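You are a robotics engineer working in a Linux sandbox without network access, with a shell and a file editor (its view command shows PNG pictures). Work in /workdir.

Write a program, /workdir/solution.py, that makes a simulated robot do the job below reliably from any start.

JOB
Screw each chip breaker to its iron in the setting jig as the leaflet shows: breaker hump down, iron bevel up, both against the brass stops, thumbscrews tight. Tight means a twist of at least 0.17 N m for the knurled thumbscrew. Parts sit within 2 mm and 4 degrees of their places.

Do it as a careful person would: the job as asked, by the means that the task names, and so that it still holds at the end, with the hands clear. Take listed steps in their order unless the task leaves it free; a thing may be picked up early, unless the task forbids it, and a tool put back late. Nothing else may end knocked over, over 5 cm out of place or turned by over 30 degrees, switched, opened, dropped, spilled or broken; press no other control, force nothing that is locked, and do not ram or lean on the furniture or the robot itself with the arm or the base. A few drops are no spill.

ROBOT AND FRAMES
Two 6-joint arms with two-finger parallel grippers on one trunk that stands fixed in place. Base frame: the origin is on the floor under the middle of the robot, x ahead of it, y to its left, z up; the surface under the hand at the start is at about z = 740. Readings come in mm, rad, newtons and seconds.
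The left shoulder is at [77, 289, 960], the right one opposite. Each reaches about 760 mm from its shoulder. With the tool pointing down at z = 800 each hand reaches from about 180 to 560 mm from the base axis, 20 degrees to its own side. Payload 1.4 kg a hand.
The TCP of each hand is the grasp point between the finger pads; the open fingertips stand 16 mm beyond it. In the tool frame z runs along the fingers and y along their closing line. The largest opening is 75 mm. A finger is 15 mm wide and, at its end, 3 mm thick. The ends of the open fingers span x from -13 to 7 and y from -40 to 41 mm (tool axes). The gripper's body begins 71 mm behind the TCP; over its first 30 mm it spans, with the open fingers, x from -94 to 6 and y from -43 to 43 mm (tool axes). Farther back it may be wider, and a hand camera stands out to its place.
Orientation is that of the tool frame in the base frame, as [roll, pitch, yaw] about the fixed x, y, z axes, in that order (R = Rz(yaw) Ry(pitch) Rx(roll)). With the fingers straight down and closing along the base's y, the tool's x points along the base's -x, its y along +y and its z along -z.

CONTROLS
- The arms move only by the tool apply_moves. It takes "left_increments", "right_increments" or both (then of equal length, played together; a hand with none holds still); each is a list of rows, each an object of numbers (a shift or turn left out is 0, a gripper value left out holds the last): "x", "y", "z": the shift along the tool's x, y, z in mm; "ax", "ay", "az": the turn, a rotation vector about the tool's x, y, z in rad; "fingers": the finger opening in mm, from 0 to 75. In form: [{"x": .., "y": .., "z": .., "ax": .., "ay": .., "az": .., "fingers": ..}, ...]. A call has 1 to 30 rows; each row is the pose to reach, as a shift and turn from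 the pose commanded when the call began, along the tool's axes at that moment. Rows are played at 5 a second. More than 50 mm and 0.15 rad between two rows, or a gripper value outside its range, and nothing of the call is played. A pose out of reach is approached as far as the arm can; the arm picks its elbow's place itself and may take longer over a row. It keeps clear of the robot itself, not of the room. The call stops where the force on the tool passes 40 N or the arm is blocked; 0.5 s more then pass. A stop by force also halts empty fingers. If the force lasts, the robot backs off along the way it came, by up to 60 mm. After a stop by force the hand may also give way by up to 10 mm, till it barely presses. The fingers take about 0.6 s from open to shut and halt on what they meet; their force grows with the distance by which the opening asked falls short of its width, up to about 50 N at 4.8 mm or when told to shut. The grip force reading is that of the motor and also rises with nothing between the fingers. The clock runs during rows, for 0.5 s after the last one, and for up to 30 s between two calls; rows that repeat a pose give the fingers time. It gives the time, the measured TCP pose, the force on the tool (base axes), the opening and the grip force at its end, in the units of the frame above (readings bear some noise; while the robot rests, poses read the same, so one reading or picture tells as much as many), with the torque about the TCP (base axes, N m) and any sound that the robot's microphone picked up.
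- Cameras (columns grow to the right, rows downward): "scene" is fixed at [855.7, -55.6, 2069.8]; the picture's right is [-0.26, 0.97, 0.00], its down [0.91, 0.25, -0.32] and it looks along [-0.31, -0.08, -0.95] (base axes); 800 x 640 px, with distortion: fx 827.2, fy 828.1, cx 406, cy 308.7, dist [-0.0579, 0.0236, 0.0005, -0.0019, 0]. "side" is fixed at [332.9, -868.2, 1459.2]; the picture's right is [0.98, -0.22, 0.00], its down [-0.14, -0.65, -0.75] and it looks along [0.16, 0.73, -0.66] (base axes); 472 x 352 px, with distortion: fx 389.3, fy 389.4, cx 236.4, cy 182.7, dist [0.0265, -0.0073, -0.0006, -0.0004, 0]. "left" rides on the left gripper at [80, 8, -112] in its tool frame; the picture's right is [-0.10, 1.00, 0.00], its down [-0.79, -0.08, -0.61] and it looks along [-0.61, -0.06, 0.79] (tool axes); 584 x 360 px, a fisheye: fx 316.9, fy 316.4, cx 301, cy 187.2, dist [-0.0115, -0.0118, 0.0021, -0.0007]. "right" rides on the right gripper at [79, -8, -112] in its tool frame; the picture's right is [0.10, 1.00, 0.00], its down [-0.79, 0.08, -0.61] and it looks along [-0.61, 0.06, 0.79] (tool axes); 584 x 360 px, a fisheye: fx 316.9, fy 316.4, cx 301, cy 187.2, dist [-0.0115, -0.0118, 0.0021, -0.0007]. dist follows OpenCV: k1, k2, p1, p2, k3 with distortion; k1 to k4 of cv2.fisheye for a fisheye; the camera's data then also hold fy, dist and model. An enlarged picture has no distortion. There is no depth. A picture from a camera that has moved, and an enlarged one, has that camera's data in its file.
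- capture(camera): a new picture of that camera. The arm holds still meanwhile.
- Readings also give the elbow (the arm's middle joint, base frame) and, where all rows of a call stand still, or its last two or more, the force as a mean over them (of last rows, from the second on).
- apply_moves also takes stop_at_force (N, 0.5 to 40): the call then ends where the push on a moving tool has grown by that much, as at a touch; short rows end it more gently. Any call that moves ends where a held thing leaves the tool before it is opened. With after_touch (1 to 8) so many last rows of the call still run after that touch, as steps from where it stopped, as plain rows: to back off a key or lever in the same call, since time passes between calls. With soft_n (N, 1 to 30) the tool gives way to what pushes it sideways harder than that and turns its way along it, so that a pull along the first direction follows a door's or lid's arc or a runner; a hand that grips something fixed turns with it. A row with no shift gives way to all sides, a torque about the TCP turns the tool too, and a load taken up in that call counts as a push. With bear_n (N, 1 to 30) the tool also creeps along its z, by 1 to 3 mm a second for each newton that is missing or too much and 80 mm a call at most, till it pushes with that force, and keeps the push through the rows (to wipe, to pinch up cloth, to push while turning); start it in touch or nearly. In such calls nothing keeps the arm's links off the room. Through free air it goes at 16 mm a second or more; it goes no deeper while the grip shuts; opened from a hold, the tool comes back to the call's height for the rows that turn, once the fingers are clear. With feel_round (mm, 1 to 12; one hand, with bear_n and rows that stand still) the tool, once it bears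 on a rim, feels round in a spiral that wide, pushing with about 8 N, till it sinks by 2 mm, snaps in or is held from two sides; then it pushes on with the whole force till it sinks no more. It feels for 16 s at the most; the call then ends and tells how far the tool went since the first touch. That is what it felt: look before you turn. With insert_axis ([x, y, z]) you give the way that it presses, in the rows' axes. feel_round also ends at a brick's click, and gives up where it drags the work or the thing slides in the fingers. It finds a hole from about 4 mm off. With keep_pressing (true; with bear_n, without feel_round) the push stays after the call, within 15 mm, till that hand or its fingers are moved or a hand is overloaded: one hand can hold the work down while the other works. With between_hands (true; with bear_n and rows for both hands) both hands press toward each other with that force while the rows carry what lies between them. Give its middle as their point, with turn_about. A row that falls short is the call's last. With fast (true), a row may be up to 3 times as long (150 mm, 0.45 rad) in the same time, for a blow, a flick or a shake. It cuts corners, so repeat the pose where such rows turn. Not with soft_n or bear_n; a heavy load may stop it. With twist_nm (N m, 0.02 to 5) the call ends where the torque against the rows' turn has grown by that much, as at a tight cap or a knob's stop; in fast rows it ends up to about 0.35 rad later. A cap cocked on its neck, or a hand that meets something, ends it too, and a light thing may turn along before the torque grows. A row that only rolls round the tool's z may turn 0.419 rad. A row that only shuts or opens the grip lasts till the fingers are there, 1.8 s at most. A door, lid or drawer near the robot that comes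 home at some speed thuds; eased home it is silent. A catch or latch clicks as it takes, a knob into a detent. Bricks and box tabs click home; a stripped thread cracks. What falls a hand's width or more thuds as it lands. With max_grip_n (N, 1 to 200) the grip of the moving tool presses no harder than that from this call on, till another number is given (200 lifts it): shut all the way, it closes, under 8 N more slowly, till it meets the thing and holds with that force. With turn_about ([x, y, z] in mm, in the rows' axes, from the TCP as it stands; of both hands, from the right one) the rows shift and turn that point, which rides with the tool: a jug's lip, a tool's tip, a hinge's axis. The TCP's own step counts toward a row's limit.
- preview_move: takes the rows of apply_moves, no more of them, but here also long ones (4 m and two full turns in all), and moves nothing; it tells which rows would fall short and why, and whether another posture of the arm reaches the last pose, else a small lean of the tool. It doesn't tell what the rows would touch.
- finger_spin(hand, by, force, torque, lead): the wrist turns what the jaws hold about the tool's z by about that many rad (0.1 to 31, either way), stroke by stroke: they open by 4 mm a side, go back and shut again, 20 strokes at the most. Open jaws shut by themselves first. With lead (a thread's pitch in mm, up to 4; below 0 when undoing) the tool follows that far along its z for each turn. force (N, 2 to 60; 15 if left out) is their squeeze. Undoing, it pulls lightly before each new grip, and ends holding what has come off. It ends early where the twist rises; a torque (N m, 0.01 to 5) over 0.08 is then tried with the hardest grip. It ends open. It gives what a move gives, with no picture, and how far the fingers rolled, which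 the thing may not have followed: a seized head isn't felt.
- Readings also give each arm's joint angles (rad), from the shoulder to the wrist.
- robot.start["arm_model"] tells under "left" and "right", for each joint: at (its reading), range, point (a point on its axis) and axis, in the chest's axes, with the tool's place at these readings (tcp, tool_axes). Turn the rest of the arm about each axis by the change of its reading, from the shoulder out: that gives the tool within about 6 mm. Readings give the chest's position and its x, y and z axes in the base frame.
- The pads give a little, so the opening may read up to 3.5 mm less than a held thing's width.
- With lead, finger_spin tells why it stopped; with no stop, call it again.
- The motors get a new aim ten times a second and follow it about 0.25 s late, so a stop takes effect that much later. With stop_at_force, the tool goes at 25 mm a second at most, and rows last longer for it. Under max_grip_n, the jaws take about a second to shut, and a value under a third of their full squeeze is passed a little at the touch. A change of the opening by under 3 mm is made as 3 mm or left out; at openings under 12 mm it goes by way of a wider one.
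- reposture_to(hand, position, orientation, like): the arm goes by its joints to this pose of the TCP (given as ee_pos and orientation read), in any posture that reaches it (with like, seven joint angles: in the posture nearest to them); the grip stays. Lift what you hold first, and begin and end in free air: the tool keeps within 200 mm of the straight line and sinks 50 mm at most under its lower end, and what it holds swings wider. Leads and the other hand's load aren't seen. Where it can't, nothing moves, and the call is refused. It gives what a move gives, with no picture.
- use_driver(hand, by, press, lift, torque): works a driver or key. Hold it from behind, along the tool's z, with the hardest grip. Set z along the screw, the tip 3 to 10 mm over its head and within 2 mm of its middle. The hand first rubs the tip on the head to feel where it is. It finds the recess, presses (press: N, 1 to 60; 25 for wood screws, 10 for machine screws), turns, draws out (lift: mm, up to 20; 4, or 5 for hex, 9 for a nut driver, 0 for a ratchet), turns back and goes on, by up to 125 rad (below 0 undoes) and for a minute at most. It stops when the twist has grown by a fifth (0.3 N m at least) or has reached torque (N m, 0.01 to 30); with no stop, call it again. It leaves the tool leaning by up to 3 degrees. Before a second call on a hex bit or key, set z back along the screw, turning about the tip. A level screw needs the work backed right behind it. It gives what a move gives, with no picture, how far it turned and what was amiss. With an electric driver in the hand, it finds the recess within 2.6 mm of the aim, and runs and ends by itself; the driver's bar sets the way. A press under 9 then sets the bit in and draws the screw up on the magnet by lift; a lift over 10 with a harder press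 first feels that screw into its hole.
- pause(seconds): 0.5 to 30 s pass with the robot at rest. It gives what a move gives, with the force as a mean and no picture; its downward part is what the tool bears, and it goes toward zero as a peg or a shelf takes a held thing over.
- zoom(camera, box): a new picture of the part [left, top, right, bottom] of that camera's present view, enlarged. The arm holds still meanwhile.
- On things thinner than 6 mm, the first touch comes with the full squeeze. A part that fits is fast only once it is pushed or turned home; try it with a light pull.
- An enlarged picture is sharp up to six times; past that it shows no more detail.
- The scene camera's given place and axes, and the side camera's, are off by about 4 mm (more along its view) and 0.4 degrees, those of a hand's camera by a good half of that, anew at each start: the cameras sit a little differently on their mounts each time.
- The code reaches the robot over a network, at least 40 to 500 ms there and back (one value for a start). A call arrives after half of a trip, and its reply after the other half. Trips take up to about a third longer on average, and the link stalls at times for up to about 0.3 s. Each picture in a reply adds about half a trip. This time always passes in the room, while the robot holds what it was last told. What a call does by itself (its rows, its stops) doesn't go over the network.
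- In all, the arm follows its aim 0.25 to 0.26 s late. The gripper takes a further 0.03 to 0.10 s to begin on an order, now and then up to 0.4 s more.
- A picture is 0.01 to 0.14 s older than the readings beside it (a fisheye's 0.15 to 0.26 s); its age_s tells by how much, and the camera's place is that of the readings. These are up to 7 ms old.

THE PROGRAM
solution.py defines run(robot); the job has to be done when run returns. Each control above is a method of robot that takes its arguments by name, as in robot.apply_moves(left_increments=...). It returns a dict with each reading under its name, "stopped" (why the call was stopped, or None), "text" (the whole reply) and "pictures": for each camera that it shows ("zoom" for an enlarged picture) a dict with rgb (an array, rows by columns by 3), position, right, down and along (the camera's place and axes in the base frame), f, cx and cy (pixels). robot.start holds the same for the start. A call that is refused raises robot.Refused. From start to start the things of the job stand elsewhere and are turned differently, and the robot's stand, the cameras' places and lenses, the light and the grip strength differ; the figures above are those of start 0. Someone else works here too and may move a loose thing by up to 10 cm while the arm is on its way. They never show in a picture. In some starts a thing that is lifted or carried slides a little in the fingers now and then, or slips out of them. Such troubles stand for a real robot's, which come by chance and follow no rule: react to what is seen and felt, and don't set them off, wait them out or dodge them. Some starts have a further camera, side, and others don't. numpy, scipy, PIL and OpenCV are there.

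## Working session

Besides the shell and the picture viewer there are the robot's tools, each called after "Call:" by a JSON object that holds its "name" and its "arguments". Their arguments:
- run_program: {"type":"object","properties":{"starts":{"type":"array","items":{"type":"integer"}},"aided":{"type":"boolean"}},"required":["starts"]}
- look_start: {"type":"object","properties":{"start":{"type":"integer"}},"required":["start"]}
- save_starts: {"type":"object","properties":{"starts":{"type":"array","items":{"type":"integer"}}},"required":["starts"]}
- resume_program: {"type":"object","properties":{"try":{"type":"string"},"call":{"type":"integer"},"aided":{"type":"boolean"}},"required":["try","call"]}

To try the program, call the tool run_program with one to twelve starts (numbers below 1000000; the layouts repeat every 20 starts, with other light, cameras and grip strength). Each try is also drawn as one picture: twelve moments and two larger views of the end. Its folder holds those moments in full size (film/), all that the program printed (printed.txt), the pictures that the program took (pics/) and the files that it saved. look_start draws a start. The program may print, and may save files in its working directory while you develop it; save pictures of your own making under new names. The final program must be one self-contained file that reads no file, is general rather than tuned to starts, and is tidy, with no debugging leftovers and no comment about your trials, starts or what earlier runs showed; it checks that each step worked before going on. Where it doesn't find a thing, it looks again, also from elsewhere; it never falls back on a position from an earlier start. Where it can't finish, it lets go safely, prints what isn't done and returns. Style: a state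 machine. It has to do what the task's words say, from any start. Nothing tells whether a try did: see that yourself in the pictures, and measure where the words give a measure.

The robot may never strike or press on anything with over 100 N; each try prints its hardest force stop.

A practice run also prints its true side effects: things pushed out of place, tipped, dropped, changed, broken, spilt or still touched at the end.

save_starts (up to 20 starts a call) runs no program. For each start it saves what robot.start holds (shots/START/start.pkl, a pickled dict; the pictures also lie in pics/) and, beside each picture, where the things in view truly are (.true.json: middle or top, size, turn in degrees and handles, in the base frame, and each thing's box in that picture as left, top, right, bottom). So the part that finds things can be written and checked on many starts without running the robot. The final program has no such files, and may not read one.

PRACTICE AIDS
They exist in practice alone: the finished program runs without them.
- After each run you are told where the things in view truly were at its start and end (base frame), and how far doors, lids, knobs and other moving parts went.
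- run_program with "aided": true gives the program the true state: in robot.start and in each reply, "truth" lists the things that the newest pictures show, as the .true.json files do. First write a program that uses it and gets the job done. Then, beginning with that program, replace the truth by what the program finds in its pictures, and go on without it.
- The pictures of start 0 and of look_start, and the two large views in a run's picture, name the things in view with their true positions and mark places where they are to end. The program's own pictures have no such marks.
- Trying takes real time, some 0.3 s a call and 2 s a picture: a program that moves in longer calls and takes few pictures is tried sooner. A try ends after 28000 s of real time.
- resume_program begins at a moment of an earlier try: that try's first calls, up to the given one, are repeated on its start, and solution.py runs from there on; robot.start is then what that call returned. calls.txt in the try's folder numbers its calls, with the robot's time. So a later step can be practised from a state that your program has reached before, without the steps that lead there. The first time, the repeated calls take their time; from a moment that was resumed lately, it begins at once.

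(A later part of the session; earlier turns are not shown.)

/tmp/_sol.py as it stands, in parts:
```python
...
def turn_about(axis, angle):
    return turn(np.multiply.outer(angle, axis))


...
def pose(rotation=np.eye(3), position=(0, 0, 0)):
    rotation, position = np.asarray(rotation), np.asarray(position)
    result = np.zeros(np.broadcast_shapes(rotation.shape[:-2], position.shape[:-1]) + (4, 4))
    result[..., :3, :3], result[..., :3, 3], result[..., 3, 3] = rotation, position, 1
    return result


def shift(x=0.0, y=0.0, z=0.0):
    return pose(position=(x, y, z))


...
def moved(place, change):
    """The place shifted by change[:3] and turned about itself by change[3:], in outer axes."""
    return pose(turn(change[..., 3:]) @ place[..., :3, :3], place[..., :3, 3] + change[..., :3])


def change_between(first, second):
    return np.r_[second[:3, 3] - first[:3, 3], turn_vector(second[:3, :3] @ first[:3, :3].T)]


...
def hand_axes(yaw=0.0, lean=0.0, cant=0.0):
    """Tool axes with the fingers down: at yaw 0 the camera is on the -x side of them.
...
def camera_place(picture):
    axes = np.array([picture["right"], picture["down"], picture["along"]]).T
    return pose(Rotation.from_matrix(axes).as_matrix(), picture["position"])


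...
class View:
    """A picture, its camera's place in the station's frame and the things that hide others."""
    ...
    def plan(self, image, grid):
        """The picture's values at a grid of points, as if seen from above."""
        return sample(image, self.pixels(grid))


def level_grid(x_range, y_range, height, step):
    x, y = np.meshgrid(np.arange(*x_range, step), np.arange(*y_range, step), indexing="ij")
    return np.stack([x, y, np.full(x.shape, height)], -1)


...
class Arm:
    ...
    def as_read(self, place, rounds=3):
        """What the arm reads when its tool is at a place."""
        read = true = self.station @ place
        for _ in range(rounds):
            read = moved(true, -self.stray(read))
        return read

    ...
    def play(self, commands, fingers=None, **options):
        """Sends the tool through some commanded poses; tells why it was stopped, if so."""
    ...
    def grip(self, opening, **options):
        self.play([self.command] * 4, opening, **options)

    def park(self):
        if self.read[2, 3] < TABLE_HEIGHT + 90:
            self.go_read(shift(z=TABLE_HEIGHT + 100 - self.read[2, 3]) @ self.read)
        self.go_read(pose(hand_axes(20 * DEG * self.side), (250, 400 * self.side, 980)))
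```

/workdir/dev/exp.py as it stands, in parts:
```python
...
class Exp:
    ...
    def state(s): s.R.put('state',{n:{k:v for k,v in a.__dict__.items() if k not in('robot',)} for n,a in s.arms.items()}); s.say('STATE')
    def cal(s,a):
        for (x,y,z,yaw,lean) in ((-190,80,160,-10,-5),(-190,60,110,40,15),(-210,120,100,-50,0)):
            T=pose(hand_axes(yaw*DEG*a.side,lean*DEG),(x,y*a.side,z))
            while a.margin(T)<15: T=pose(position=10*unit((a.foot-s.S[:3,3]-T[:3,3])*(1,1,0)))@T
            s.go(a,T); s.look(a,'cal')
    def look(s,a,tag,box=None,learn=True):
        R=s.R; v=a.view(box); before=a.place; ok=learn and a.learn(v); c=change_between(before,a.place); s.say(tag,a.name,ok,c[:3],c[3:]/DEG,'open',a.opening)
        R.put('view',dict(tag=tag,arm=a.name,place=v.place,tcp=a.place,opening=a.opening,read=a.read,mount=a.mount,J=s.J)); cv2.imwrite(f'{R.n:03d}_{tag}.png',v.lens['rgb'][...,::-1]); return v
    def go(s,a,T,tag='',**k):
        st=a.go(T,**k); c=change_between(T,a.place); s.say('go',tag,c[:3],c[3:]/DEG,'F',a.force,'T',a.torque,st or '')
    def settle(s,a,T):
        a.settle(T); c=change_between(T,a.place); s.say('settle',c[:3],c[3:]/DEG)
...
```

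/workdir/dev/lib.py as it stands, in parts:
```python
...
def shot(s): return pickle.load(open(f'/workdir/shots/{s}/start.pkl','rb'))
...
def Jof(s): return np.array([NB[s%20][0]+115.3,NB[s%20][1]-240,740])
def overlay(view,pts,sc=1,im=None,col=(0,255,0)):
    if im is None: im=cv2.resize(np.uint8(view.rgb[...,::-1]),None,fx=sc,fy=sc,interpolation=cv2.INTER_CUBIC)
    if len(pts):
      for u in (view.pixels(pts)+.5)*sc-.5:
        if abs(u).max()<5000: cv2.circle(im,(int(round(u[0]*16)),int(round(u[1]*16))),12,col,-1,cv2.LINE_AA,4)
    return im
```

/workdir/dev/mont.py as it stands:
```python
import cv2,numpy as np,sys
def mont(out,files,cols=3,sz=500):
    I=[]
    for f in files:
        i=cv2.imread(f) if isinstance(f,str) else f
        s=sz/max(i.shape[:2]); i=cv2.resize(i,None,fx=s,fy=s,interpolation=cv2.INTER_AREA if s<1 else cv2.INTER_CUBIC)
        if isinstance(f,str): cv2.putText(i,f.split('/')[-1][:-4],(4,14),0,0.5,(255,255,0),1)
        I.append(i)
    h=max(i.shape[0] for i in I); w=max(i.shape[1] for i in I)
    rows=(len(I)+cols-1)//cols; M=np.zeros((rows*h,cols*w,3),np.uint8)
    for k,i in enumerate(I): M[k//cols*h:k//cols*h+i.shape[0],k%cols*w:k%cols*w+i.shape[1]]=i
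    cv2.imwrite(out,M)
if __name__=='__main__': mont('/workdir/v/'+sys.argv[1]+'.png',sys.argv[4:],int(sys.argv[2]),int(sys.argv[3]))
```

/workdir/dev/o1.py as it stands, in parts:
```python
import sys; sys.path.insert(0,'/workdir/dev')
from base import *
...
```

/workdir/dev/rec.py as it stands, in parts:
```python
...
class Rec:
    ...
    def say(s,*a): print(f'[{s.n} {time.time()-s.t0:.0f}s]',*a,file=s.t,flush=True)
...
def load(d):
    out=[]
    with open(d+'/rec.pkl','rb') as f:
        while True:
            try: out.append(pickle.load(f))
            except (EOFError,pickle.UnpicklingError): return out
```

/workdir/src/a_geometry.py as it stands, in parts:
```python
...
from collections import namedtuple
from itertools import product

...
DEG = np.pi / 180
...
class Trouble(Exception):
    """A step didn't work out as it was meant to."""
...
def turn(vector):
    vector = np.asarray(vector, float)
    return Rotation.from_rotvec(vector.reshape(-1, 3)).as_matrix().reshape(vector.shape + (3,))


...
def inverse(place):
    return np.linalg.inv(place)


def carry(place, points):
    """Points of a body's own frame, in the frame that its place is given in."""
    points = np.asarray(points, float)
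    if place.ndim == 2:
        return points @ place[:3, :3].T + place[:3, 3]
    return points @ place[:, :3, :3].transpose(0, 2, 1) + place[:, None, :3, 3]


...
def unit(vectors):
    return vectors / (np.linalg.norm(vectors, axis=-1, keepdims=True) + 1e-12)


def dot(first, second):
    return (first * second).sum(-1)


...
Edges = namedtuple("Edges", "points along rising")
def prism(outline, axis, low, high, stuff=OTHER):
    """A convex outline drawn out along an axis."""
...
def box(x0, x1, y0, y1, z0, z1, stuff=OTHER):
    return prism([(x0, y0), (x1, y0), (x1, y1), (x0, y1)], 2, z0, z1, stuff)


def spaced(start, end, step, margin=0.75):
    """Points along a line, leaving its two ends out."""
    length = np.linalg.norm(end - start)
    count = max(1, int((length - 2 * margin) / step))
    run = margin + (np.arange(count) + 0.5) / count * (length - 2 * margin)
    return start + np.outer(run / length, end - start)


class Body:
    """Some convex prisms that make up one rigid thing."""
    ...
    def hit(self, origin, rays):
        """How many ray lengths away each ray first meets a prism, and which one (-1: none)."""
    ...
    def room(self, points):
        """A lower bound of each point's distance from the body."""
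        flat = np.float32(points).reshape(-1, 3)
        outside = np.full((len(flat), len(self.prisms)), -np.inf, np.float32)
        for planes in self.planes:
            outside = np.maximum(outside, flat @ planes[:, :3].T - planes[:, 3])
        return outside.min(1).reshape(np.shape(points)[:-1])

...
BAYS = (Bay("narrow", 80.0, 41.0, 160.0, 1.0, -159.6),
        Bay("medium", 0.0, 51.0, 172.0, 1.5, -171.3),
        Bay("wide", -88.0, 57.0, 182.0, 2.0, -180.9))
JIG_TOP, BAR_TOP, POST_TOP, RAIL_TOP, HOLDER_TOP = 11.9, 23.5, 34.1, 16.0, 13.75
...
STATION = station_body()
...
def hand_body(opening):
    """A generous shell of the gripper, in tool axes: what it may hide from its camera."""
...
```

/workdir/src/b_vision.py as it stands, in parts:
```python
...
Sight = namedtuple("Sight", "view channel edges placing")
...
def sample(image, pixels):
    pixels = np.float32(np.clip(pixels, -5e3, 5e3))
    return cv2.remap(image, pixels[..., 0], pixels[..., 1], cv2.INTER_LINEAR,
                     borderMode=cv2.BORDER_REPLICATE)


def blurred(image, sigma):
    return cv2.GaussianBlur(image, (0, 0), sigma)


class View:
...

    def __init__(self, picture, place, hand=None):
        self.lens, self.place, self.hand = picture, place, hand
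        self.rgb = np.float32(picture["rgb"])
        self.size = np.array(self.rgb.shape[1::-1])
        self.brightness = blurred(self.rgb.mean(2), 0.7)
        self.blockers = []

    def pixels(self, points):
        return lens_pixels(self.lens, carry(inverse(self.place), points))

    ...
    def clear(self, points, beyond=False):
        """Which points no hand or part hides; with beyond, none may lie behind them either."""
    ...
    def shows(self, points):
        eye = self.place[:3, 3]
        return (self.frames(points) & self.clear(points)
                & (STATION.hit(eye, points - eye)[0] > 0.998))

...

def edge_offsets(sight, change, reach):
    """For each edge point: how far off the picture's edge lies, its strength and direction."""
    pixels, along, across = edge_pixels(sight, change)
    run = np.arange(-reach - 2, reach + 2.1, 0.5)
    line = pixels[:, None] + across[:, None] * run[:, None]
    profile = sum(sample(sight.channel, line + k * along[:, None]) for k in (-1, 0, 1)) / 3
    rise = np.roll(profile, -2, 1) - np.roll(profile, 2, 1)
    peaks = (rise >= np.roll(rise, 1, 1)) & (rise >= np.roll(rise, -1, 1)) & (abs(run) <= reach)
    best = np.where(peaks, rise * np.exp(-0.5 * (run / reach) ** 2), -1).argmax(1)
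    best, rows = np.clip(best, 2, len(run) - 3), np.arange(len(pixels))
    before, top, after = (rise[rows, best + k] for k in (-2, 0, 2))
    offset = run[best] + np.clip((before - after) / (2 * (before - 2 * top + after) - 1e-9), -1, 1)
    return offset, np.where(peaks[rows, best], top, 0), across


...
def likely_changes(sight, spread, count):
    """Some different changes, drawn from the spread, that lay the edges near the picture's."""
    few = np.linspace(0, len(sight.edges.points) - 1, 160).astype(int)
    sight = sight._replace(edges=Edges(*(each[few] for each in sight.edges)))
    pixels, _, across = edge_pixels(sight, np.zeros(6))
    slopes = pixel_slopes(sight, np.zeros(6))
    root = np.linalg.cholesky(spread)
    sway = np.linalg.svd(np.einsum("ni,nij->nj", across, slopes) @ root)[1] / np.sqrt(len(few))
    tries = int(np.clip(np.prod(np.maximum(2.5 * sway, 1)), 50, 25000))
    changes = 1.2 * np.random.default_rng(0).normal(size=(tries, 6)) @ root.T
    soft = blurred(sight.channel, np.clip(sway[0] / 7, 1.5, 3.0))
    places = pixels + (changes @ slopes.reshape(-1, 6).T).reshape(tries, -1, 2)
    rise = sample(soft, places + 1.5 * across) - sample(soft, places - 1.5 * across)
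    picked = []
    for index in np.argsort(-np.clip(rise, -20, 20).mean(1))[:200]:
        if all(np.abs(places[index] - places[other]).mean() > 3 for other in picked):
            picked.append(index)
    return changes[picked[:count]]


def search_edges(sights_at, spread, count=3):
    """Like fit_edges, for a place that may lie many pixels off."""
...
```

View /workdir/v/a.png

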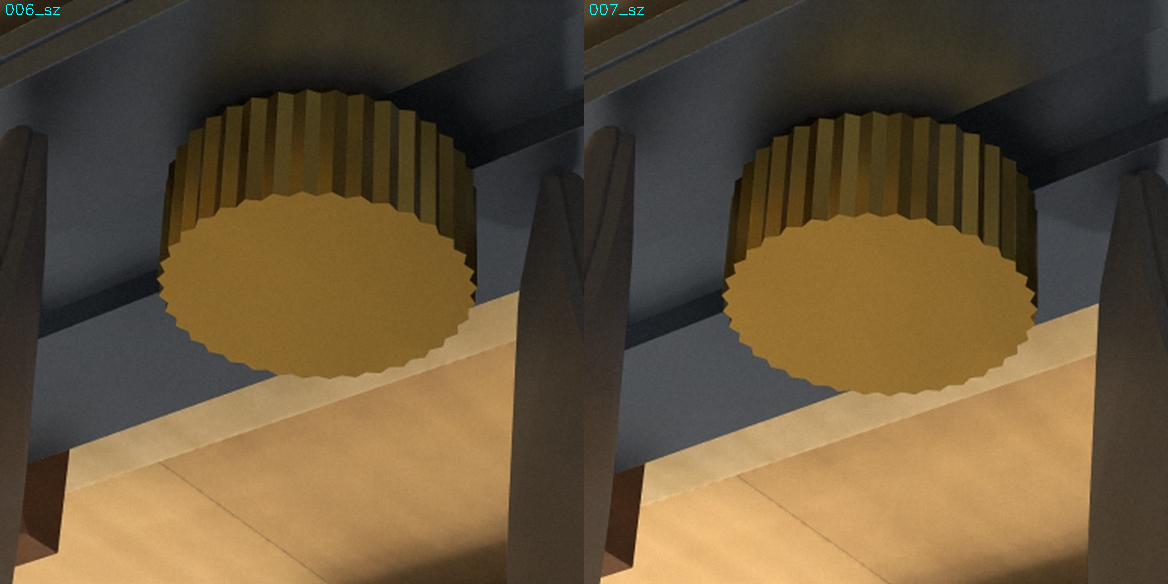

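```bash
cat > /workdir/solution.py <<'EOF'
import sys; sys.path.insert(0,'/workdir/dev')
from exp import *
def run(robot):
    E=Exp(robot,'008_start3',3); R=E.R; a=E.arms['right']; E.cal(a)
    c=np.array([240,-223,749])-E.J; ZB=[220,110,400,250]
    def tr(): return [t for t in R.truth if 'thumb' in t['name'] and t['centre'][0]>380][0]
    def G(yaw,z,lean=20,xy=(-75,80)): return pose(turn_about(Z,yaw*DEG),(*xy,z))@pose(hand_axes(0,lean*DEG))@shift(x=1,z=-14)
    P=G(0,12.5,20,c[:2])
    E.go(a,shift(z=40)@P,fingers=40); E.look(a,'over'); E.go(a,shift(z=15)@P); E.look(a,'near'); E.settle(a,shift(z=15)@P)
    E.go(a,P,pace=5); E.settle(a,P); a.grip(0,max_grip_n=20)
    E.go(a,shift(z=45)@P,pace=10); H=G(0,38.5)
    E.go(a,shift(z=18)@H); E.look(a,'hov'); E.go(a,shift(z=6)@H); E.look(a,'hov'); E.settle(a,shift(z=6)@H); E.look(a,'hz',ZB,False)
    E.go(a,H,pace=3); E.settle(a,H); E.look(a,'iz',ZB,False); E.state(); E.say('STROKE',tr())
    a.grip(36); z=38.5
    for i in range(22):
        E.go(a,G(100,z),'back',fingers=36)
        if i%3==0: E.look(a,'b'); E.settle(a,G(100,z))
        a.grip(0,max_grip_n=20 if i<7 else 200); lag=change_between(a.read,a.command); out=[]; stuck=0
        for ys in np.split(np.linspace(100,-30,19)[1:],1 if i<7 else 6):
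            y0=tr()['yaw']
            cmds=list(moved(np.array([a.as_read(G(y,z)) for y in ys]),lag))
            s=a.play(cmds+cmds[-1:]*2); out.append(f"{tr()['yaw']:.0f}/{a.torque[2]:.2f}")
            stuck+=abs(y0-tr()['yaw'])<3
            if s or stuck>=2: break
        E.say('STROKE',i,*out,tr()['foot_top_z'],tr()['centre'])
        a.grip(36); z=tr()['foot_top_z'][1]-740-5
    E.look(a,'sz',ZB,False); E.go(a,shift(z=40)@a.place); E.look(a,'after'); a.park()
EOF
```

```text
(no output)
```

Call:
{"name": "resume_program", "arguments": {"try": "008_start3", "call": 73, "aided": true}}

```text
start 3: the program crashed; ended at 180 s after 34 calls; force stops 0; side effects: none; picture: runs/016_start3/film.png
truly, at the start (base frame, mm): narrow chip breaker middle [360.0, 160.0, 756.0], turned -90.0 degrees; narrow plane iron middle [450.0, -350.0, 757.0], turned -90.0 degrees; medium chip breaker middle [450.0, 160.0, 756.0], turned -90.0 degrees; medium plane iron middle [270.0, -350.0, 757.0], turned -90.0 degrees; wide chip breaker middle [270.0, 160.0, 756.0], turned -90.0 degrees; wide plane iron middle [359.0, -349.0, 757.0], turned -91.0 degrees; knurled thumbscrew middle [212.0, 70.0, 749.0], turned 26.0 degrees; knurled thumbscrew middle [246.0, -97.0, 748.0], turned -14.0 degrees; knurled thumbscrew middle [240.0, -223.0, 749.0], turned 4.0 degrees; knurled handle bolt middle [460.0, 365.0, 812.0], turned -90.0 degrees; plane knob middle [360.0, 370.0, 774.0], turned -90.0 degrees; plane handle middle [360.0, 456.0, 805.0], turned -90.0 degrees; plane frog middle [245.0, 432.0, 752.0], turned -90.0 degrees; chip breaker leaflet middle [654.0, -131.0, 873.0], turned -107.0 degrees
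truly, at the end (base frame, mm): narrow chip breaker middle [416.0, 0.0, 764.0], turned 180.0 degrees; narrow plane iron middle [450.0, -350.0, 757.0], turned -90.0 degrees; medium chip breaker middle [450.0, 160.0, 756.0], turned -90.0 degrees; medium plane iron middle [270.0, -350.0, 757.0], turned -90.0 degrees; wide chip breaker middle [270.0, 160.0, 756.0], turned -90.0 degrees; wide plane iron middle [359.0, -349.0, 757.0], turned -91.0 degrees; knurled thumbscrew middle [212.0, 70.0, 749.0], turned 26.0 degrees; knurled thumbscrew middle [246.0, -97.0, 748.0], turned -14.0 degrees; knurled thumbscrew middle [240.0, -223.0, 749.0], turned 4.0 degrees; plane handle middle [360.0, 456.0, 805.0], turned -90.0 degrees; plane frog middle [245.0, 432.0, 752.0], turned -90.0 degrees; plane knob middle [360.0, 370.0, 774.0], turned -90.0 degrees; knurled handle bolt middle [460.0, 365.0, 812.0], turned -90.0 degrees; chip breaker leaflet middle [654.0, -131.0, 873.0], turned -107.0 degrees; steel knob ring middle [235.0, 560.0, 744.0], turned -90.0 degrees; grey plane body middle [360.0, 690.0, 776.0], turned -90.0 degrees
Traceback (most recent call last):
  File "solution.py", line 13, in run
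    E.go(a,H,pace=3); E.settle(a,H); E.look(a,'iz',ZB,False); E.state(); E.say('STROKE',tr())
                                                                                        ~~^^
  File "solution.py", line 6, in tr
    def tr(): return [t for t in R.truth if 'thumb' in t['name'] and t['centre'][0]>380][0]
                     ~~~~~~~~~~~~~~~~~~~~~~~~~~~~~~~~~~~~~~~~~~~~~~~~~~~~~~~~~~~~~~~~~~~^^^
IndexError: list index out of range
```

```bash
cd /workdir/runs; grep -hE 'STROKE|STOP|TEXT' 016_start3/log.txt | cut -c1-220
```

```text
(no output)
```

```bash
cd /workdir/runs/016_start3; cut -c1-150 log.txt | sed -n '8,22p'; python3 ../../dev/mont.py a 3 500 *over.png *near.png *hz.png
```

```text
[10 14s] go  [-1.24  0.03 -0.29] [-0.19  0.36  0.63] F [ 1.6 -0.2 -0.3] T [ 0.03 -0.01  0.04] 
[11 16s] over right False [0. 0. 0.] [0. 0. 0.] open 40.0
[12 16s] go  [ 0.15 -0.33 11.29] [-0.13 -0.04  0.24] F [0.9 0.4 1.3] T [ 0.    0.03 -0.01] 
[13 17s] near right False [0. 0. 0.] [0. 0. 0.] open 40.0
[16 19s] settle [-0.05 -0.43 11.18] [-0.13 -0.04  0.24]
[17 19s] go  [-0.05 -0.43 26.18] [-0.13 -0.04  0.24] F [ 0.1 -0.7  1.3] T [ 0.    0.02 -0.03] 
[20 21s] settle [-0.15 -0.53 26.18] [-0.13 -0.04  0.24]
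[22 23s] go  [ 1.11 -0.04  0.55] [-0.12  0.07  0.02] F [-0.3 -0.2 -1.2] T [ 0.03  0.01 -0.02] 
[23 24s] go  [-7.1   4.34 -0.56] [ 0.74 -0.08  0.28] F [-1.5 -3.   0.7] T [ 0.04 -0.01 -0.02] 
[24 26s] hov right True [-2.07 -2.29 -4.93] [-0.5   0.49  0.11] open 0.0
[25 27s] go  [-1.08  1.09 -0.79] [-0.52  0.01 -0.17] F [-2.8 -1.6  0.3] T [ 0.01  0.06 -0.03] 
[26 28s] hov right True [-1.68  1.42  0.34] [0.05 0.08 0.34] open 0.0
[29 30s] settle [ 0.12  0.09 -0.44] [-0.26 -0.13  0.12]
[30 31s] hz right False [0. 0. 0.] [0. 0. 0.] open 0.0
[31 32s] go  [ 0.8  -0.05  2.12] [ 0.18 -0.19 -0.02] F [-2.1 -1.   0.4] T [-0.02  0.01  0.02] 
```

View /workdir/v/a.png

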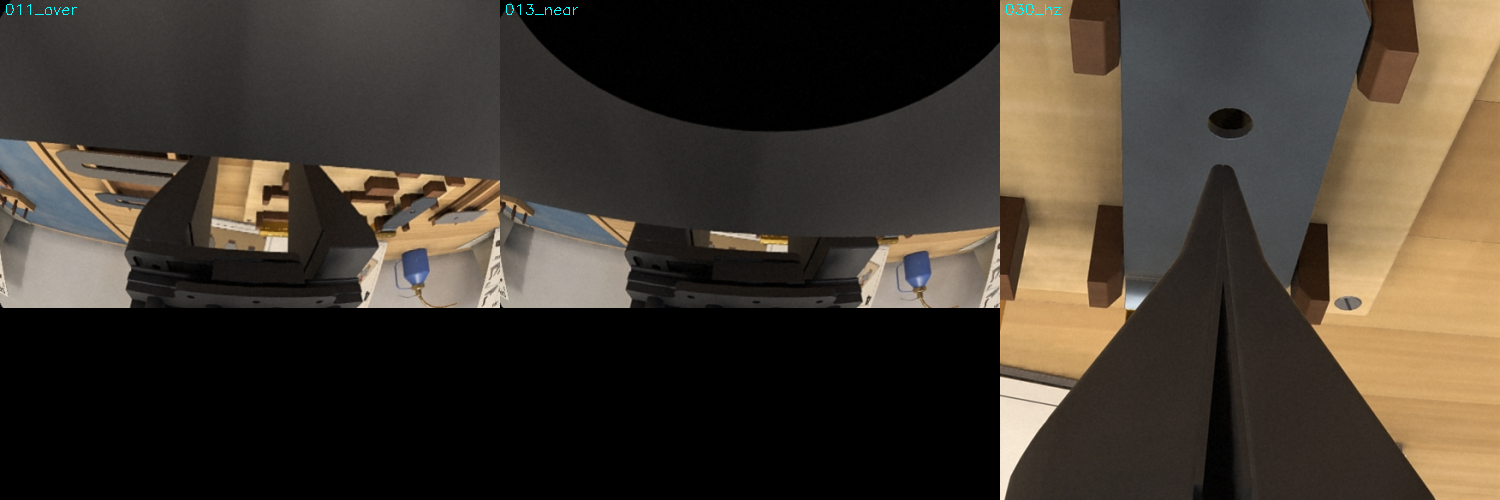

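```bash
cd /workdir/runs/016_start3; ls film; python3 - <<'EOF'
import sys; sys.path.insert(0,'/workdir/dev')
from rec import load
for n,k,x in load('.'):
    if k=='call' and n in(12,17): print([l for l in x[2]['text'].split('\n') if not l.startswith(('left','chest'))])
EOF
cd /workdir; python3 dev/mont.py a 3 600 shots/3/pics/*_side.png runs/016_start3/film/$(ls runs/016_start3/film | sed -n 8p) shots/12/pics/*_side.png
```

```text
00_0s.png
01_13s.png
02_34s.png
03_49s.png
04_64s.png
05_84s.png
06_95s.png
07_115s.png
08_128s.png
09_139s.png
10_167s.png
11_180s.png
['time_s: 149.7', 'right_ee_pos: [236.7, -225.4, 791.1]', 'right_orientation: [-3.136, 0.325, -3.124]', 'right_force: [0.9, 0.4, 1.3]', 'right_wrist_torque: [0.0, 0.03, -0.01]', 'right_grip_width: 40.0', 'right_gripper_force: 0.1', 'right_joint angles: [0.428, -0.101, 0.0, 2.761, 0.185, 1.703, 0.393]', 'right_elbow: [54.1, -303.3, 1222.9]', "right hand out of reach, approached as far as the arm can: row 2 (row 2: the arm would meet the robot's body; short by 11.0 mm and 0.0 rad)", "right joints allow a turn about the tool's z of: [1.571, 0.0]"]
['time_s: 155.0', 'right_ee_pos: [236.5, -225.5, 791.0]', 'right_orientation: [-3.136, 0.325, -3.124]', 'right_force: [0.1, -0.7, 1.3]', 'right_wrist_torque: [0.0, 0.02, -0.03]', 'right_grip_width: 40.0', 'right_gripper_force: 0.1', 'right_joint angles: [0.428, -0.101, 0.0, 2.763, 0.185, 1.703, 0.393]', 'right_elbow: [54.1, -303.3, 1222.9]', "right hand out of reach, approached as far as the arm can: row 2 (row 2: the arm would meet the robot's body; short by 5.0 mm and 0.0 rad)", "right joints allow a turn about the tool's z of: [1.571, 0.0]"]
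```

View /workdir/v/a.png

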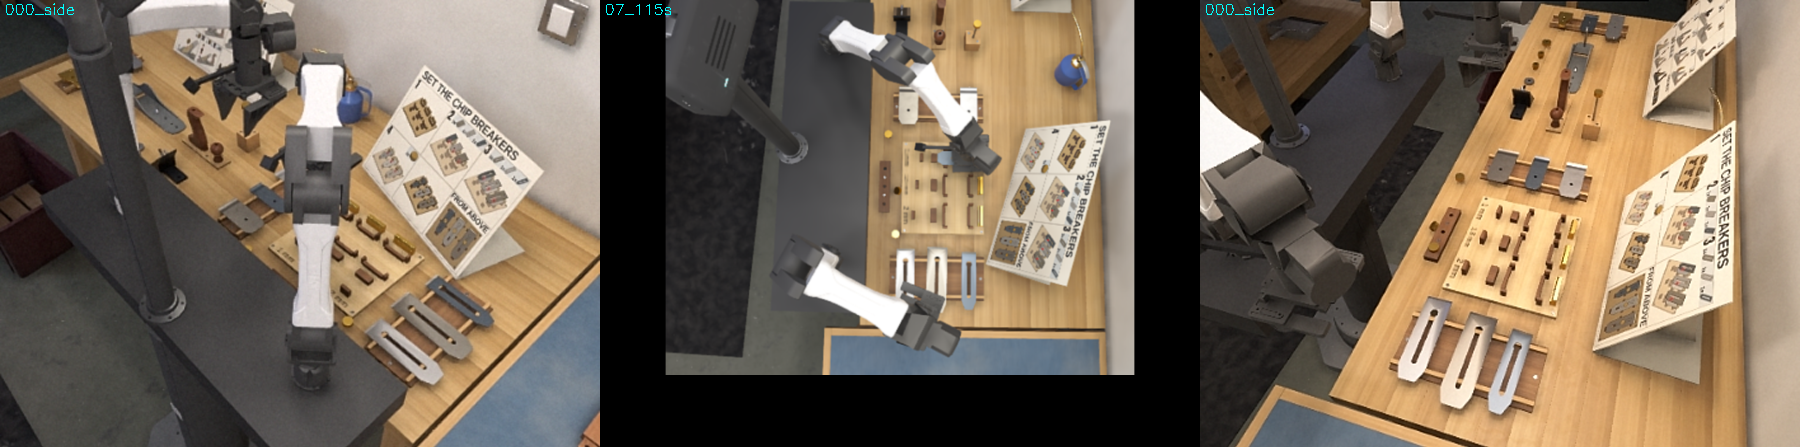

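```bash
cd /workdir/dev; cat > t2.py <<'EOF'
from lib import *
I=[]
for s in (0,12,17,1):
    p=shot(s)['pictures']['scene']; v=View(p,camera_place(p))
    g=level_grid((-200,300),(-480,480),860,2.); im=np.uint8(np.clip(v.plan(v.rgb,g)*1.5,0,255))[...,::-1].copy()
    for x in(100,150,200): cv2.line(im,(0,(x+200)//2),(30,(x+200)//2),(0,255,0),1); cv2.line(im,(220,(x+200)//2),(260,(x+200)//2),(0,255,0),1)
    for y in(-400,400): cv2.line(im,((y+480)//2,100),((y+480)//2,140),(0,255,0),1)
    I.append(im)
mont('/workdir/v/a.png',I,2,700)
EOF
python3 t2.py; cd /workdir; sed -i 's/P=G(0,12.5,20,c\[:2\])/P=G(70,12.5,20,c[:2])/' solution.py
```

```text
(no output)
```

View /workdir/v/a.png

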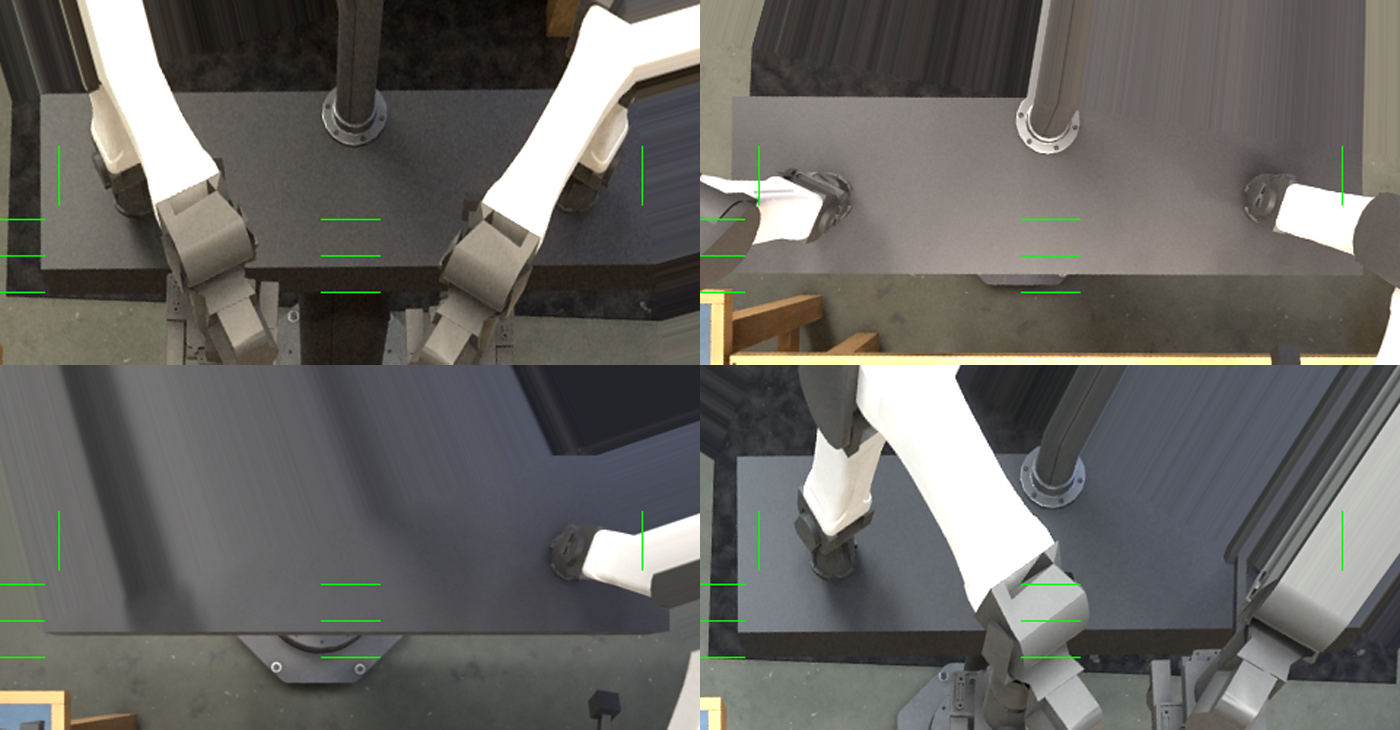

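Call:
{"name": "resume_program", "arguments": {"try": "008_start3", "call": 73, "aided": true}}

```text
start 3: the program ran to its end; ended at 504 s after 175 calls; force stops 0; side effects: none; picture: runs/017_start3/film.png
truly, at the start (base frame, mm): narrow chip breaker middle [360.0, 160.0, 756.0], turned -90.0 degrees; narrow plane iron middle [450.0, -350.0, 757.0], turned -90.0 degrees; medium chip breaker middle [450.0, 160.0, 756.0], turned -90.0 degrees; medium plane iron middle [270.0, -350.0, 757.0], turned -90.0 degrees; wide chip breaker middle [270.0, 160.0, 756.0], turned -90.0 degrees; wide plane iron middle [359.0, -349.0, 757.0], turned -91.0 degrees; knurled thumbscrew middle [212.0, 70.0, 749.0], turned 26.0 degrees; knurled thumbscrew middle [246.0, -97.0, 748.0], turned -14.0 degrees; knurled thumbscrew middle [240.0, -223.0, 749.0], turned 4.0 degrees; knurled handle bolt middle [460.0, 365.0, 812.0], turned -90.0 degrees; plane knob middle [360.0, 370.0, 774.0], turned -90.0 degrees; plane handle middle [360.0, 456.0, 805.0], turned -90.0 degrees; plane frog middle [245.0, 432.0, 752.0], turned -90.0 degrees; chip breaker leaflet middle [654.0, -131.0, 873.0], turned -107.0 degrees
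truly, at the end (base frame, mm): narrow chip breaker middle [416.0, 0.0, 764.0], turned 179.0 degrees; narrow plane iron middle [450.0, -350.0, 757.0], turned -90.0 degrees; medium chip breaker middle [450.0, 160.0, 756.0], turned -90.0 degrees; medium plane iron middle [270.0, -350.0, 757.0], turned -90.0 degrees; wide chip breaker middle [270.0, 160.0, 756.0], turned -90.0 degrees; wide plane iron middle [359.0, -349.0, 757.0], turned -91.0 degrees; knurled thumbscrew middle [212.0, 70.0, 749.0], turned 26.0 degrees; knurled thumbscrew middle [246.0, -97.0, 748.0], turned -14.0 degrees; knurled thumbscrew middle [400.0, 0.0, 771.0], turned -68.0 degrees; plane handle middle [360.0, 456.0, 805.0], turned -90.0 degrees; plane frog middle [245.0, 432.0, 752.0], turned -90.0 degrees; plane knob middle [360.0, 370.0, 774.0], turned -90.0 degrees; knurled handle bolt middle [460.0, 365.0, 812.0], turned -90.0 degrees; steel knob ring middle [235.0, 560.0, 744.0], turned -90.0 degrees; grey plane body middle [360.0, 690.0, 776.0], turned -90.0 degrees; end rail middle [430.0, -695.0, 749.0], turned 1.0 degrees
```

```bash
cd /workdir/runs; grep -hE 'STROKE|STOP|TEXT' 017_start3/log.txt | cut -c1-220
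```

```text
[31 39s] STROKE {'name': 'knurled thumbscrew', 'centre': [399.0, -1.0, 774.0], 'size': [23.0, 23.0, 17.0], 'yaw': -67.0, 'tilt': 0, 'foot_top_z': [766.0, 783.0]}
[38 49s] STROKE 0 164/0.02 [766.0, 784.0] [400.0, 0.0, 775.0]
[42 59s] STROKE 1 35/0.01 [765.0, 783.0] [400.0, 0.0, 774.0]
[46 67s] STROKE 2 -94/0.04 [765.0, 782.0] [400.0, 0.0, 773.0]
[54 79s] STROKE 3 136/0.04 [764.0, 782.0] [400.0, 0.0, 773.0]
[58 87s] STROKE 4 8/0.03 [765.0, 782.0] [401.0, 0.0, 774.0]
[62 96s] STROKE 5 -121/0.01 [764.0, 781.0] [400.0, 0.0, 772.0]
[70 109s] STROKE 6 109/0.02 [763.0, 781.0] [400.0, 0.0, 772.0]
[79 123s] STROKE 7 89/0.02 68/0.06 46/0.05 25/0.03 3/0.03 -19/0.01 [763.0, 780.0] [400.0, 0.0, 772.0]
[87 135s] STROKE 8 -40/0.00 -60/0.17 -68/0.40 -68/0.44 -68/0.61 [763.0, 780.0] [400.0, 0.0, 771.0]
[96 145s] STROKE 9 -68/0.41 -68/0.63 [763.0, 780.0] [400.0, 0.0, 771.0]
[101 150s] STROKE 10 -68/0.62 -68/0.77 [763.0, 780.0] [400.0, 0.0, 771.0]
[106 156s] STROKE 11 -68/0.59 -68/0.79 [763.0, 780.0] [400.0, 0.0, 771.0]
[115 165s] STROKE 12 -68/0.70 -68/0.75 [763.0, 780.0] [400.0, 0.0, 771.0]
[120 170s] STROKE 13 -68/0.58 -68/0.75 [763.0, 780.0] [400.0, 0.0, 771.0]
[125 176s] STROKE 14 -68/0.62 -68/0.75 [763.0, 780.0] [400.0, 0.0, 772.0]
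[132 184s] STROKE 15 -68/0.58 -68/0.71 [763.0, 780.0] [400.0, 0.0, 771.0]
[137 190s] STROKE 16 -68/0.59 -68/0.72 [763.0, 780.0] [400.0, 0.0, 771.0]
[142 194s] STROKE 17 -68/0.64 -68/0.74 [763.0, 780.0] [400.0, 0.0, 771.0]
[151 203s] STROKE 18 -68/0.58 -68/0.76 [763.0, 780.0] [400.0, 0.0, 771.0]
[156 209s] STROKE 19 -68/0.60 -68/0.74 [763.0, 780.0] [400.0, 0.0, 771.0]
[161 215s] STROKE 20 -68/0.61 -68/0.75 [763.0, 780.0] [400.0, 0.0, 771.0]
[169 223s] STROKE 21 -68/0.65 -68/0.75 [763.0, 780.0] [400.0, 0.0, 771.0]
```

```bash
cd /workdir/src && python3 - <<'EOF'
s=open('b_vision.py').read()
s=s.replace('''    def __init__(self, picture, place, hand=None):
        self.lens, self.place, self.hand = picture, place, hand
        self.rgb = np.float32(picture["rgb"])
        self.size = np.array(self.rgb.shape[1::-1])
        self.brightness = blurred(self.rgb.mean(2), 0.7)
        self.blockers = []
''','''    def __init__(self, picture, place, hand=None, wood=None):
        self.lens, self.place, self.hand, self.wood = picture, place, hand, wood
        self.rgb = blurred(np.float32(picture["rgb"]), 0.7)
        self.size = np.array(self.rgb.shape[1::-1])
        self.brightness = self.rgb.mean(2)
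        self.blockers = []

    @cached_property
    def steel(self):
        """Above 0 on steel and below it on wood and brass."""
        return 1.5 * (self.rgb[..., 2] * self.wood[0] / self.wood[2] / 1.35 - self.rgb[..., 0])

    @cached_property
    def brass(self):
        """About 50 on brass, however it is lit, and about 0 or less on all else."""
        return 300 * np.log((self.rgb + 4) / (self.wood + 4)) @ np.float32([-0.6, 1, -0.4])

    def wood_colour(self):
        """The table's colour round the jig, as this camera gives it."""
        points = level_grid((-330, 20), (-200, 190), 0.5, 8.0).reshape(-1, 3)
        points = points[self.shows(points) & (STATION.room(points) > 4)]
        if len(points) < 20:
            raise Trouble("the table round the jig isn't in view")
        return np.median(sample(self.rgb, self.pixels(points)[None])[0], 0)
''')
s=s.replace('''    rise = np.roll(profile, -2, 1) - np.roll(profile, 2, 1)
''','''    rise = step_height(np.roll(profile, -2, 1) - np.roll(profile, 2, 1))
''')
s=s.replace('''    rise = sample(soft, places + 1.5 * across) - sample(soft, places - 1.5 * across)
''','''    rise = step_height(sample(soft, places + 1.5 * across) - sample(soft, places - 1.5 * across))
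''')
s=s.replace('''def edge_offsets(''','''def step_height(difference):
    """A plain channel's steps count with their sign, steps in colour by their size."""
    return difference if difference.ndim == 2 else np.linalg.norm(difference, axis=-1)


def edge_offsets(''')
open('b_vision.py','w').write(s)
s=open('a_geometry.py').read()
s=s.replace("from itertools import product","from functools import cached_property\nfrom itertools import product")
open('a_geometry.py','w').write(s)
EOF
cat > c_things.py <<'EOF'

# ---------------------------------------------------------------------- plates and screws

def joined(parts):
    return Edges(*(np.concatenate(each) for each in zip(*parts)))


def chosen(edges, keep):
    return Edges(*(each[keep] for each in edges))


def rim(corners, step=2.0):
    """Edge points along a level line of corners that has its thing on the left."""
    parts = []
    for start, end in zip(corners[:-1], corners[1:]):
        points = spaced(np.array(start, float), np.array(end, float), step, 1.0)
        along = np.tile(unit(np.subtract(end, start)), (len(points), 1))
        parts.append(Edges(points, along, np.cross(Z, along)))
    return joined(parts)


def arc(middle, radius, first=0.0, last=2 * np.pi, step=1.5):
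    """Edge points on a level circle, rising outward."""
    angles = np.linspace(first, last, int((last - first) * radius / step) + 2)[1:-1]
    outward = np.stack([np.cos(angles), np.sin(angles), 0 * angles], -1)
    return Edges(middle + radius * outward, np.cross(Z, outward), outward)


class Thing:
    """A loose part of the job. Its place is None while it isn't known."""

    place = None

    def sights(self, view, start):
        """What the view should show of the thing near a place, for fitting."""
        raise NotImplementedError

    def visible(self, view, place, edges):
        points, rising = carry(place, edges.points), edges.rising @ place[:3, :3].T
        lift = 0.4 * unit(view.place[:3, 3] - points)
        return chosen(edges, view.shows(points + lift) & view.clear(points + lift - 1.5 * rising))

    def fit(self, views, start, spread, tries=3):
        """The thing's place near a start, by its edges in some views."""
        def sights_at(change):
            return [Sight(view, channel, self.visible(view, moved(start, change), edges),
                          lambda each, view=view: inverse(view.place) @ moved(start, each))
                    for view in views
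                    for channel, edges in self.outlines(view, moved(start, change))]

        fit = search_edges(sights_at, spread, tries)
        return moved(start, fit.change), fit


class Plate(Thing):
    """A breaker or an iron. Its frame lies in the middle of its top face, x toward its edge."""

    THICKNESS, HOLE_BACK = 3.0, 75.0

    def __init__(self, bay, is_iron):
        self.bay, self.is_iron, self.width = bay, is_iron, bay.width
        self.name = f"{bay.name} {'iron' if is_iron else 'chip breaker'}"
        self.length = bay.iron_length if is_iron else 118.0
        front, half = self.length / 2, self.width / 2
        self.taper, inset = (TAPER[0], TAPER[1]) if is_iron else (TAPER[2], TAPER[3])
        side = [(-front, half - inset), (self.taper - front, half), (front, half)]
        self.body = Body([prism(side + [(x, -y) for x, y in side[::-1]], 2, -self.THICKNESS, 0)])
        flat = side[:2] + [(front - (6 if is_iron else 20), half)]
        parts = [rim([(x, y, 0) for x, y in flat[::-1]] + [(x, -y, 0) for x, y in flat])]
        if is_iron:
            back, mouth = SLOT[0] - front, front - SLOT[1]
            parts += [arc((back, 0, 0), SLOT[2], np.pi / 2, 3 * np.pi / 2),
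                      arc((mouth, 0, 0), SLOT[3], -2.3, 2.3),
                      rim([(back, SLOT[2], 0), (mouth - 6, SLOT[2], 0)]),
                      rim([(mouth - 6, -SLOT[2], 0), (back, -SLOT[2], 0)])]
        else:
            parts.append(arc((front - self.HOLE_BACK, 0, 0), 4.0))
        self.rims = joined(parts)
        ends = ((front, -self.THICKNESS), (front - 6, 0)) if is_iron else ((front, 0),)
        self.fronts = [rim([(x, -half, z), (x, half, z)]) for x, z in ends]
        self.seat = shift(bay.setback * is_iron - front - 0.4, bay.y,
                          BAR_TOP + self.THICKNESS * (1 + is_iron))

    def outlines(self, view, place):
        eye = carry(inverse(place), view.place[:3, 3])
        bevel_hidden = self.is_iron and eye[2] < (self.length / 2 - 6 - eye[0]) / 2
        return [(view.steel, joined([self.rims, self.fronts[int(bevel_hidden)]]))]


TAPER = [24.0, 10.0, 16.0, 8.0]
SLOT = [36.25, 34.0, 5.25, 8.0]


class Screw(Thing):
    """A thumbscrew. Its frame lies in the middle of its head, z pointing away from the shank."""

    RADIUS, HALF_HEAD, SHANK_RADIUS, TIP = 11.2, 5.0, 3.9, 12.3
    name = "thumbscrew"
    body = Body([prism(arc(np.zeros(3), 11.8, step=6).points[:, :2], 2, -HALF_HEAD, HALF_HEAD),
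                 box(-4, 4, -4, 4, -TIP, -HALF_HEAD)])

    def outlines(self, view, place):
        """The screw's outline against what lies behind, and the rim between side and face."""
        eye = carry(inverse(place), view.place[:3, 3])
        outline, creases = [], []
        for radius, ends in ((self.RADIUS, (self.HALF_HEAD, -self.HALF_HEAD)),
                             (self.SHANK_RADIUS, (-self.HALF_HEAD, -self.TIP))):
            parts = []
            for z, facing in zip(ends, (1, -1)):
                circle = arc((0, 0, z), radius, step=1.0)
                side_seen = dot(eye - circle.points, circle.rising) > 0
                face_seen = (eye[2] - z) * facing > 0
                inward = -circle.rising - facing * Z
                if radius == self.RADIUS or facing < 0:
                    parts.append(chosen(circle._replace(rising=inward), side_seen != face_seen))
                if radius == self.RADIUS and face_seen:
                    creases.append(chosen(circle, side_seen))
            if np.hypot(*eye[:2]) > 2 * radius:
                for sign in (1, -1):
                    outward = turn(sign * np.arccos(radius / np.hypot(*eye[:2])) * Z) @ unit(eye * (1, 1, 0))
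                    points = spaced(*(radius * outward + z * Z for z in ends), 1.0)
                    parts.append(Edges(points, Z + 0 * points, 0 * points - outward))
            edges = joined(parts)
            if radius != self.RADIUS:
                edges = chosen(edges, self.body.hit(eye, edges.points - edges.rising - eye)[1] != 0)
            outline.append(edges)
        return [(view.brass, joined(outline))] + [(view.rgb, each) for each in creases]

EOF
cd ../dev; cat >> lib.py <<'EOF'
from rec import load
def views_of(run):
    L=load('/workdir/runs/'+run); pics={}; out=[]; truth=None; wood={}
    for n,k,d in L:
        if k=='call':
            truth=d[2].get('truth') or truth
            if d[2].get('pictures'): pics[n]=list(d[2]['pictures'].values())[0]
        if k=='view':
            v=View(pics[n],d['place'],(hand_body(d['opening']),inverse(d['mount'])) if 'mount' in d else None)
            if d['arm'] not in wood: wood[d['arm']]=v.wood_colour()
            v.wood=wood[d['arm']]; v.n=n; v.d=d; v.truth=truth; v.tag=d['tag']; out.append(v)
    return out
def truth_plate(P,truth,J):
    t=[t for t in truth if t['name']==P.name.replace(' iron',' plane iron')]
    if not t: return None
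    t=t[0]; c=np.array(t['centre'])-J; return pose(turn_about(Z,(t['yaw']+180)*DEG),(c[0],c[1],t['foot_top_z'][1]-740))
PLATES=[Plate(b,i) for i in(False,True) for b in BAYS]
def show(v,items,sc=1,im=None):
    for th,pl in items:
        for ch,e in th.outlines(v,pl): im=overlay(v,carry(pl,th.visible(v,pl,e).points),sc,im,(0,255,0) if ch.ndim==2 else (255,0,255))
    return im if im is not None else overlay(v,[],sc)
EOF
cat > t3.py <<'EOF'
from lib import *
V=views_of('008_start3'); J=Jof(3); I=[]
for v in V:
    if v.n not in(47,57,64,75,86,120): continue
    items=[]
    for P in PLATES:
        T=truth_plate(P,v.truth,J)
        if T is None or len(P.visible(v,T,P.outlines(v,T)[0][1]).points)<50: continue
        pl,f=P.fit([v],T,np.diag([2,2,2,.02,.02,.02])**2); c=change_between(T,pl); print(v.n,P.name,c[:3],c[3:]/DEG,f.matched,round(f.share,2)); items.append((P,pl))
    I.append(show(v,items,1.5))
    if v.n in(57,120): I.append(cv2.cvtColor(np.uint8(np.clip(v.steel+128,0,255)),cv2.COLOR_GRAY2BGR))
mont('/workdir/v/a.png',I,2,876)
EOF
python3 t3.py
```

```text
47 narrow chip breaker [-0.45  2.21 -0.43] [ 0.42 -0.02 -0.07] 122 0.99
47 medium chip breaker [-0.66  2.04  0.14] [ 0.35 -0.39 -0.12] 130 0.96
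47 wide chip breaker [-0.32  2.04 -0.04] [ 0.38 -0.13 -0.02] 121 0.98
57 narrow chip breaker [-0.95  1.57  0.42] [ 0.47 -0.02 -0.1 ] 80 0.87
57 medium chip breaker [-0.82  1.89  0.66] [ 0.34 -0.41 -0.11] 139 0.97
57 wide chip breaker [-0.71  1.71  0.58] [ 0.34 -0.13 -0.02] 149 0.96
64 narrow chip breaker [ 0.27 -0.21 -0.79] [ 0.02 -0.24 -0.13] 81 0.88
64 medium chip breaker [-0.27  0.02  0.24] [ 0.02 -0.18 -0.06] 124 1.0
75 narrow chip breaker [ 1.04 -1.71 -0.88] [0.35 0.49 0.02] 81 0.98
75 narrow iron [-0.96  0.4  -1.79] [-0.86 -0.13 -0.15] 230 1.0
75 medium iron [-0.38  0.11 -0.19] [-0.89  0.37  0.74] 267 0.99
75 wide iron [-0.93  0.57 -0.78] [-0.56  0.16  0.08] 269 1.0
86 narrow iron [-1.07  0.27 -1.84] [-0.2  -0.04 -0.53] 199 0.97
86 medium iron [ 0.12 -0.17 -0.63] [-0.49  0.21  0.54] 212 0.99
86 wide iron [-0.93  0.87 -1.35] [-0.36  0.06  0.1 ] 290 1.0
120 narrow chip breaker [-0.84  1.03  0.78] [0.53 0.73 0.01] 63 0.62
120 medium chip breaker [-0.09 -0.09  0.08] [-0.06 -0.04 -0.38] 98 1.0
120 narrow iron [ 0.09 -0.43 -0.02] [-0.55  0.24  0.09] 202 0.89
120 medium iron [-0.24 -0.57 -0.68] [ 0.43  0.04 -0.  ] 210 0.96
```

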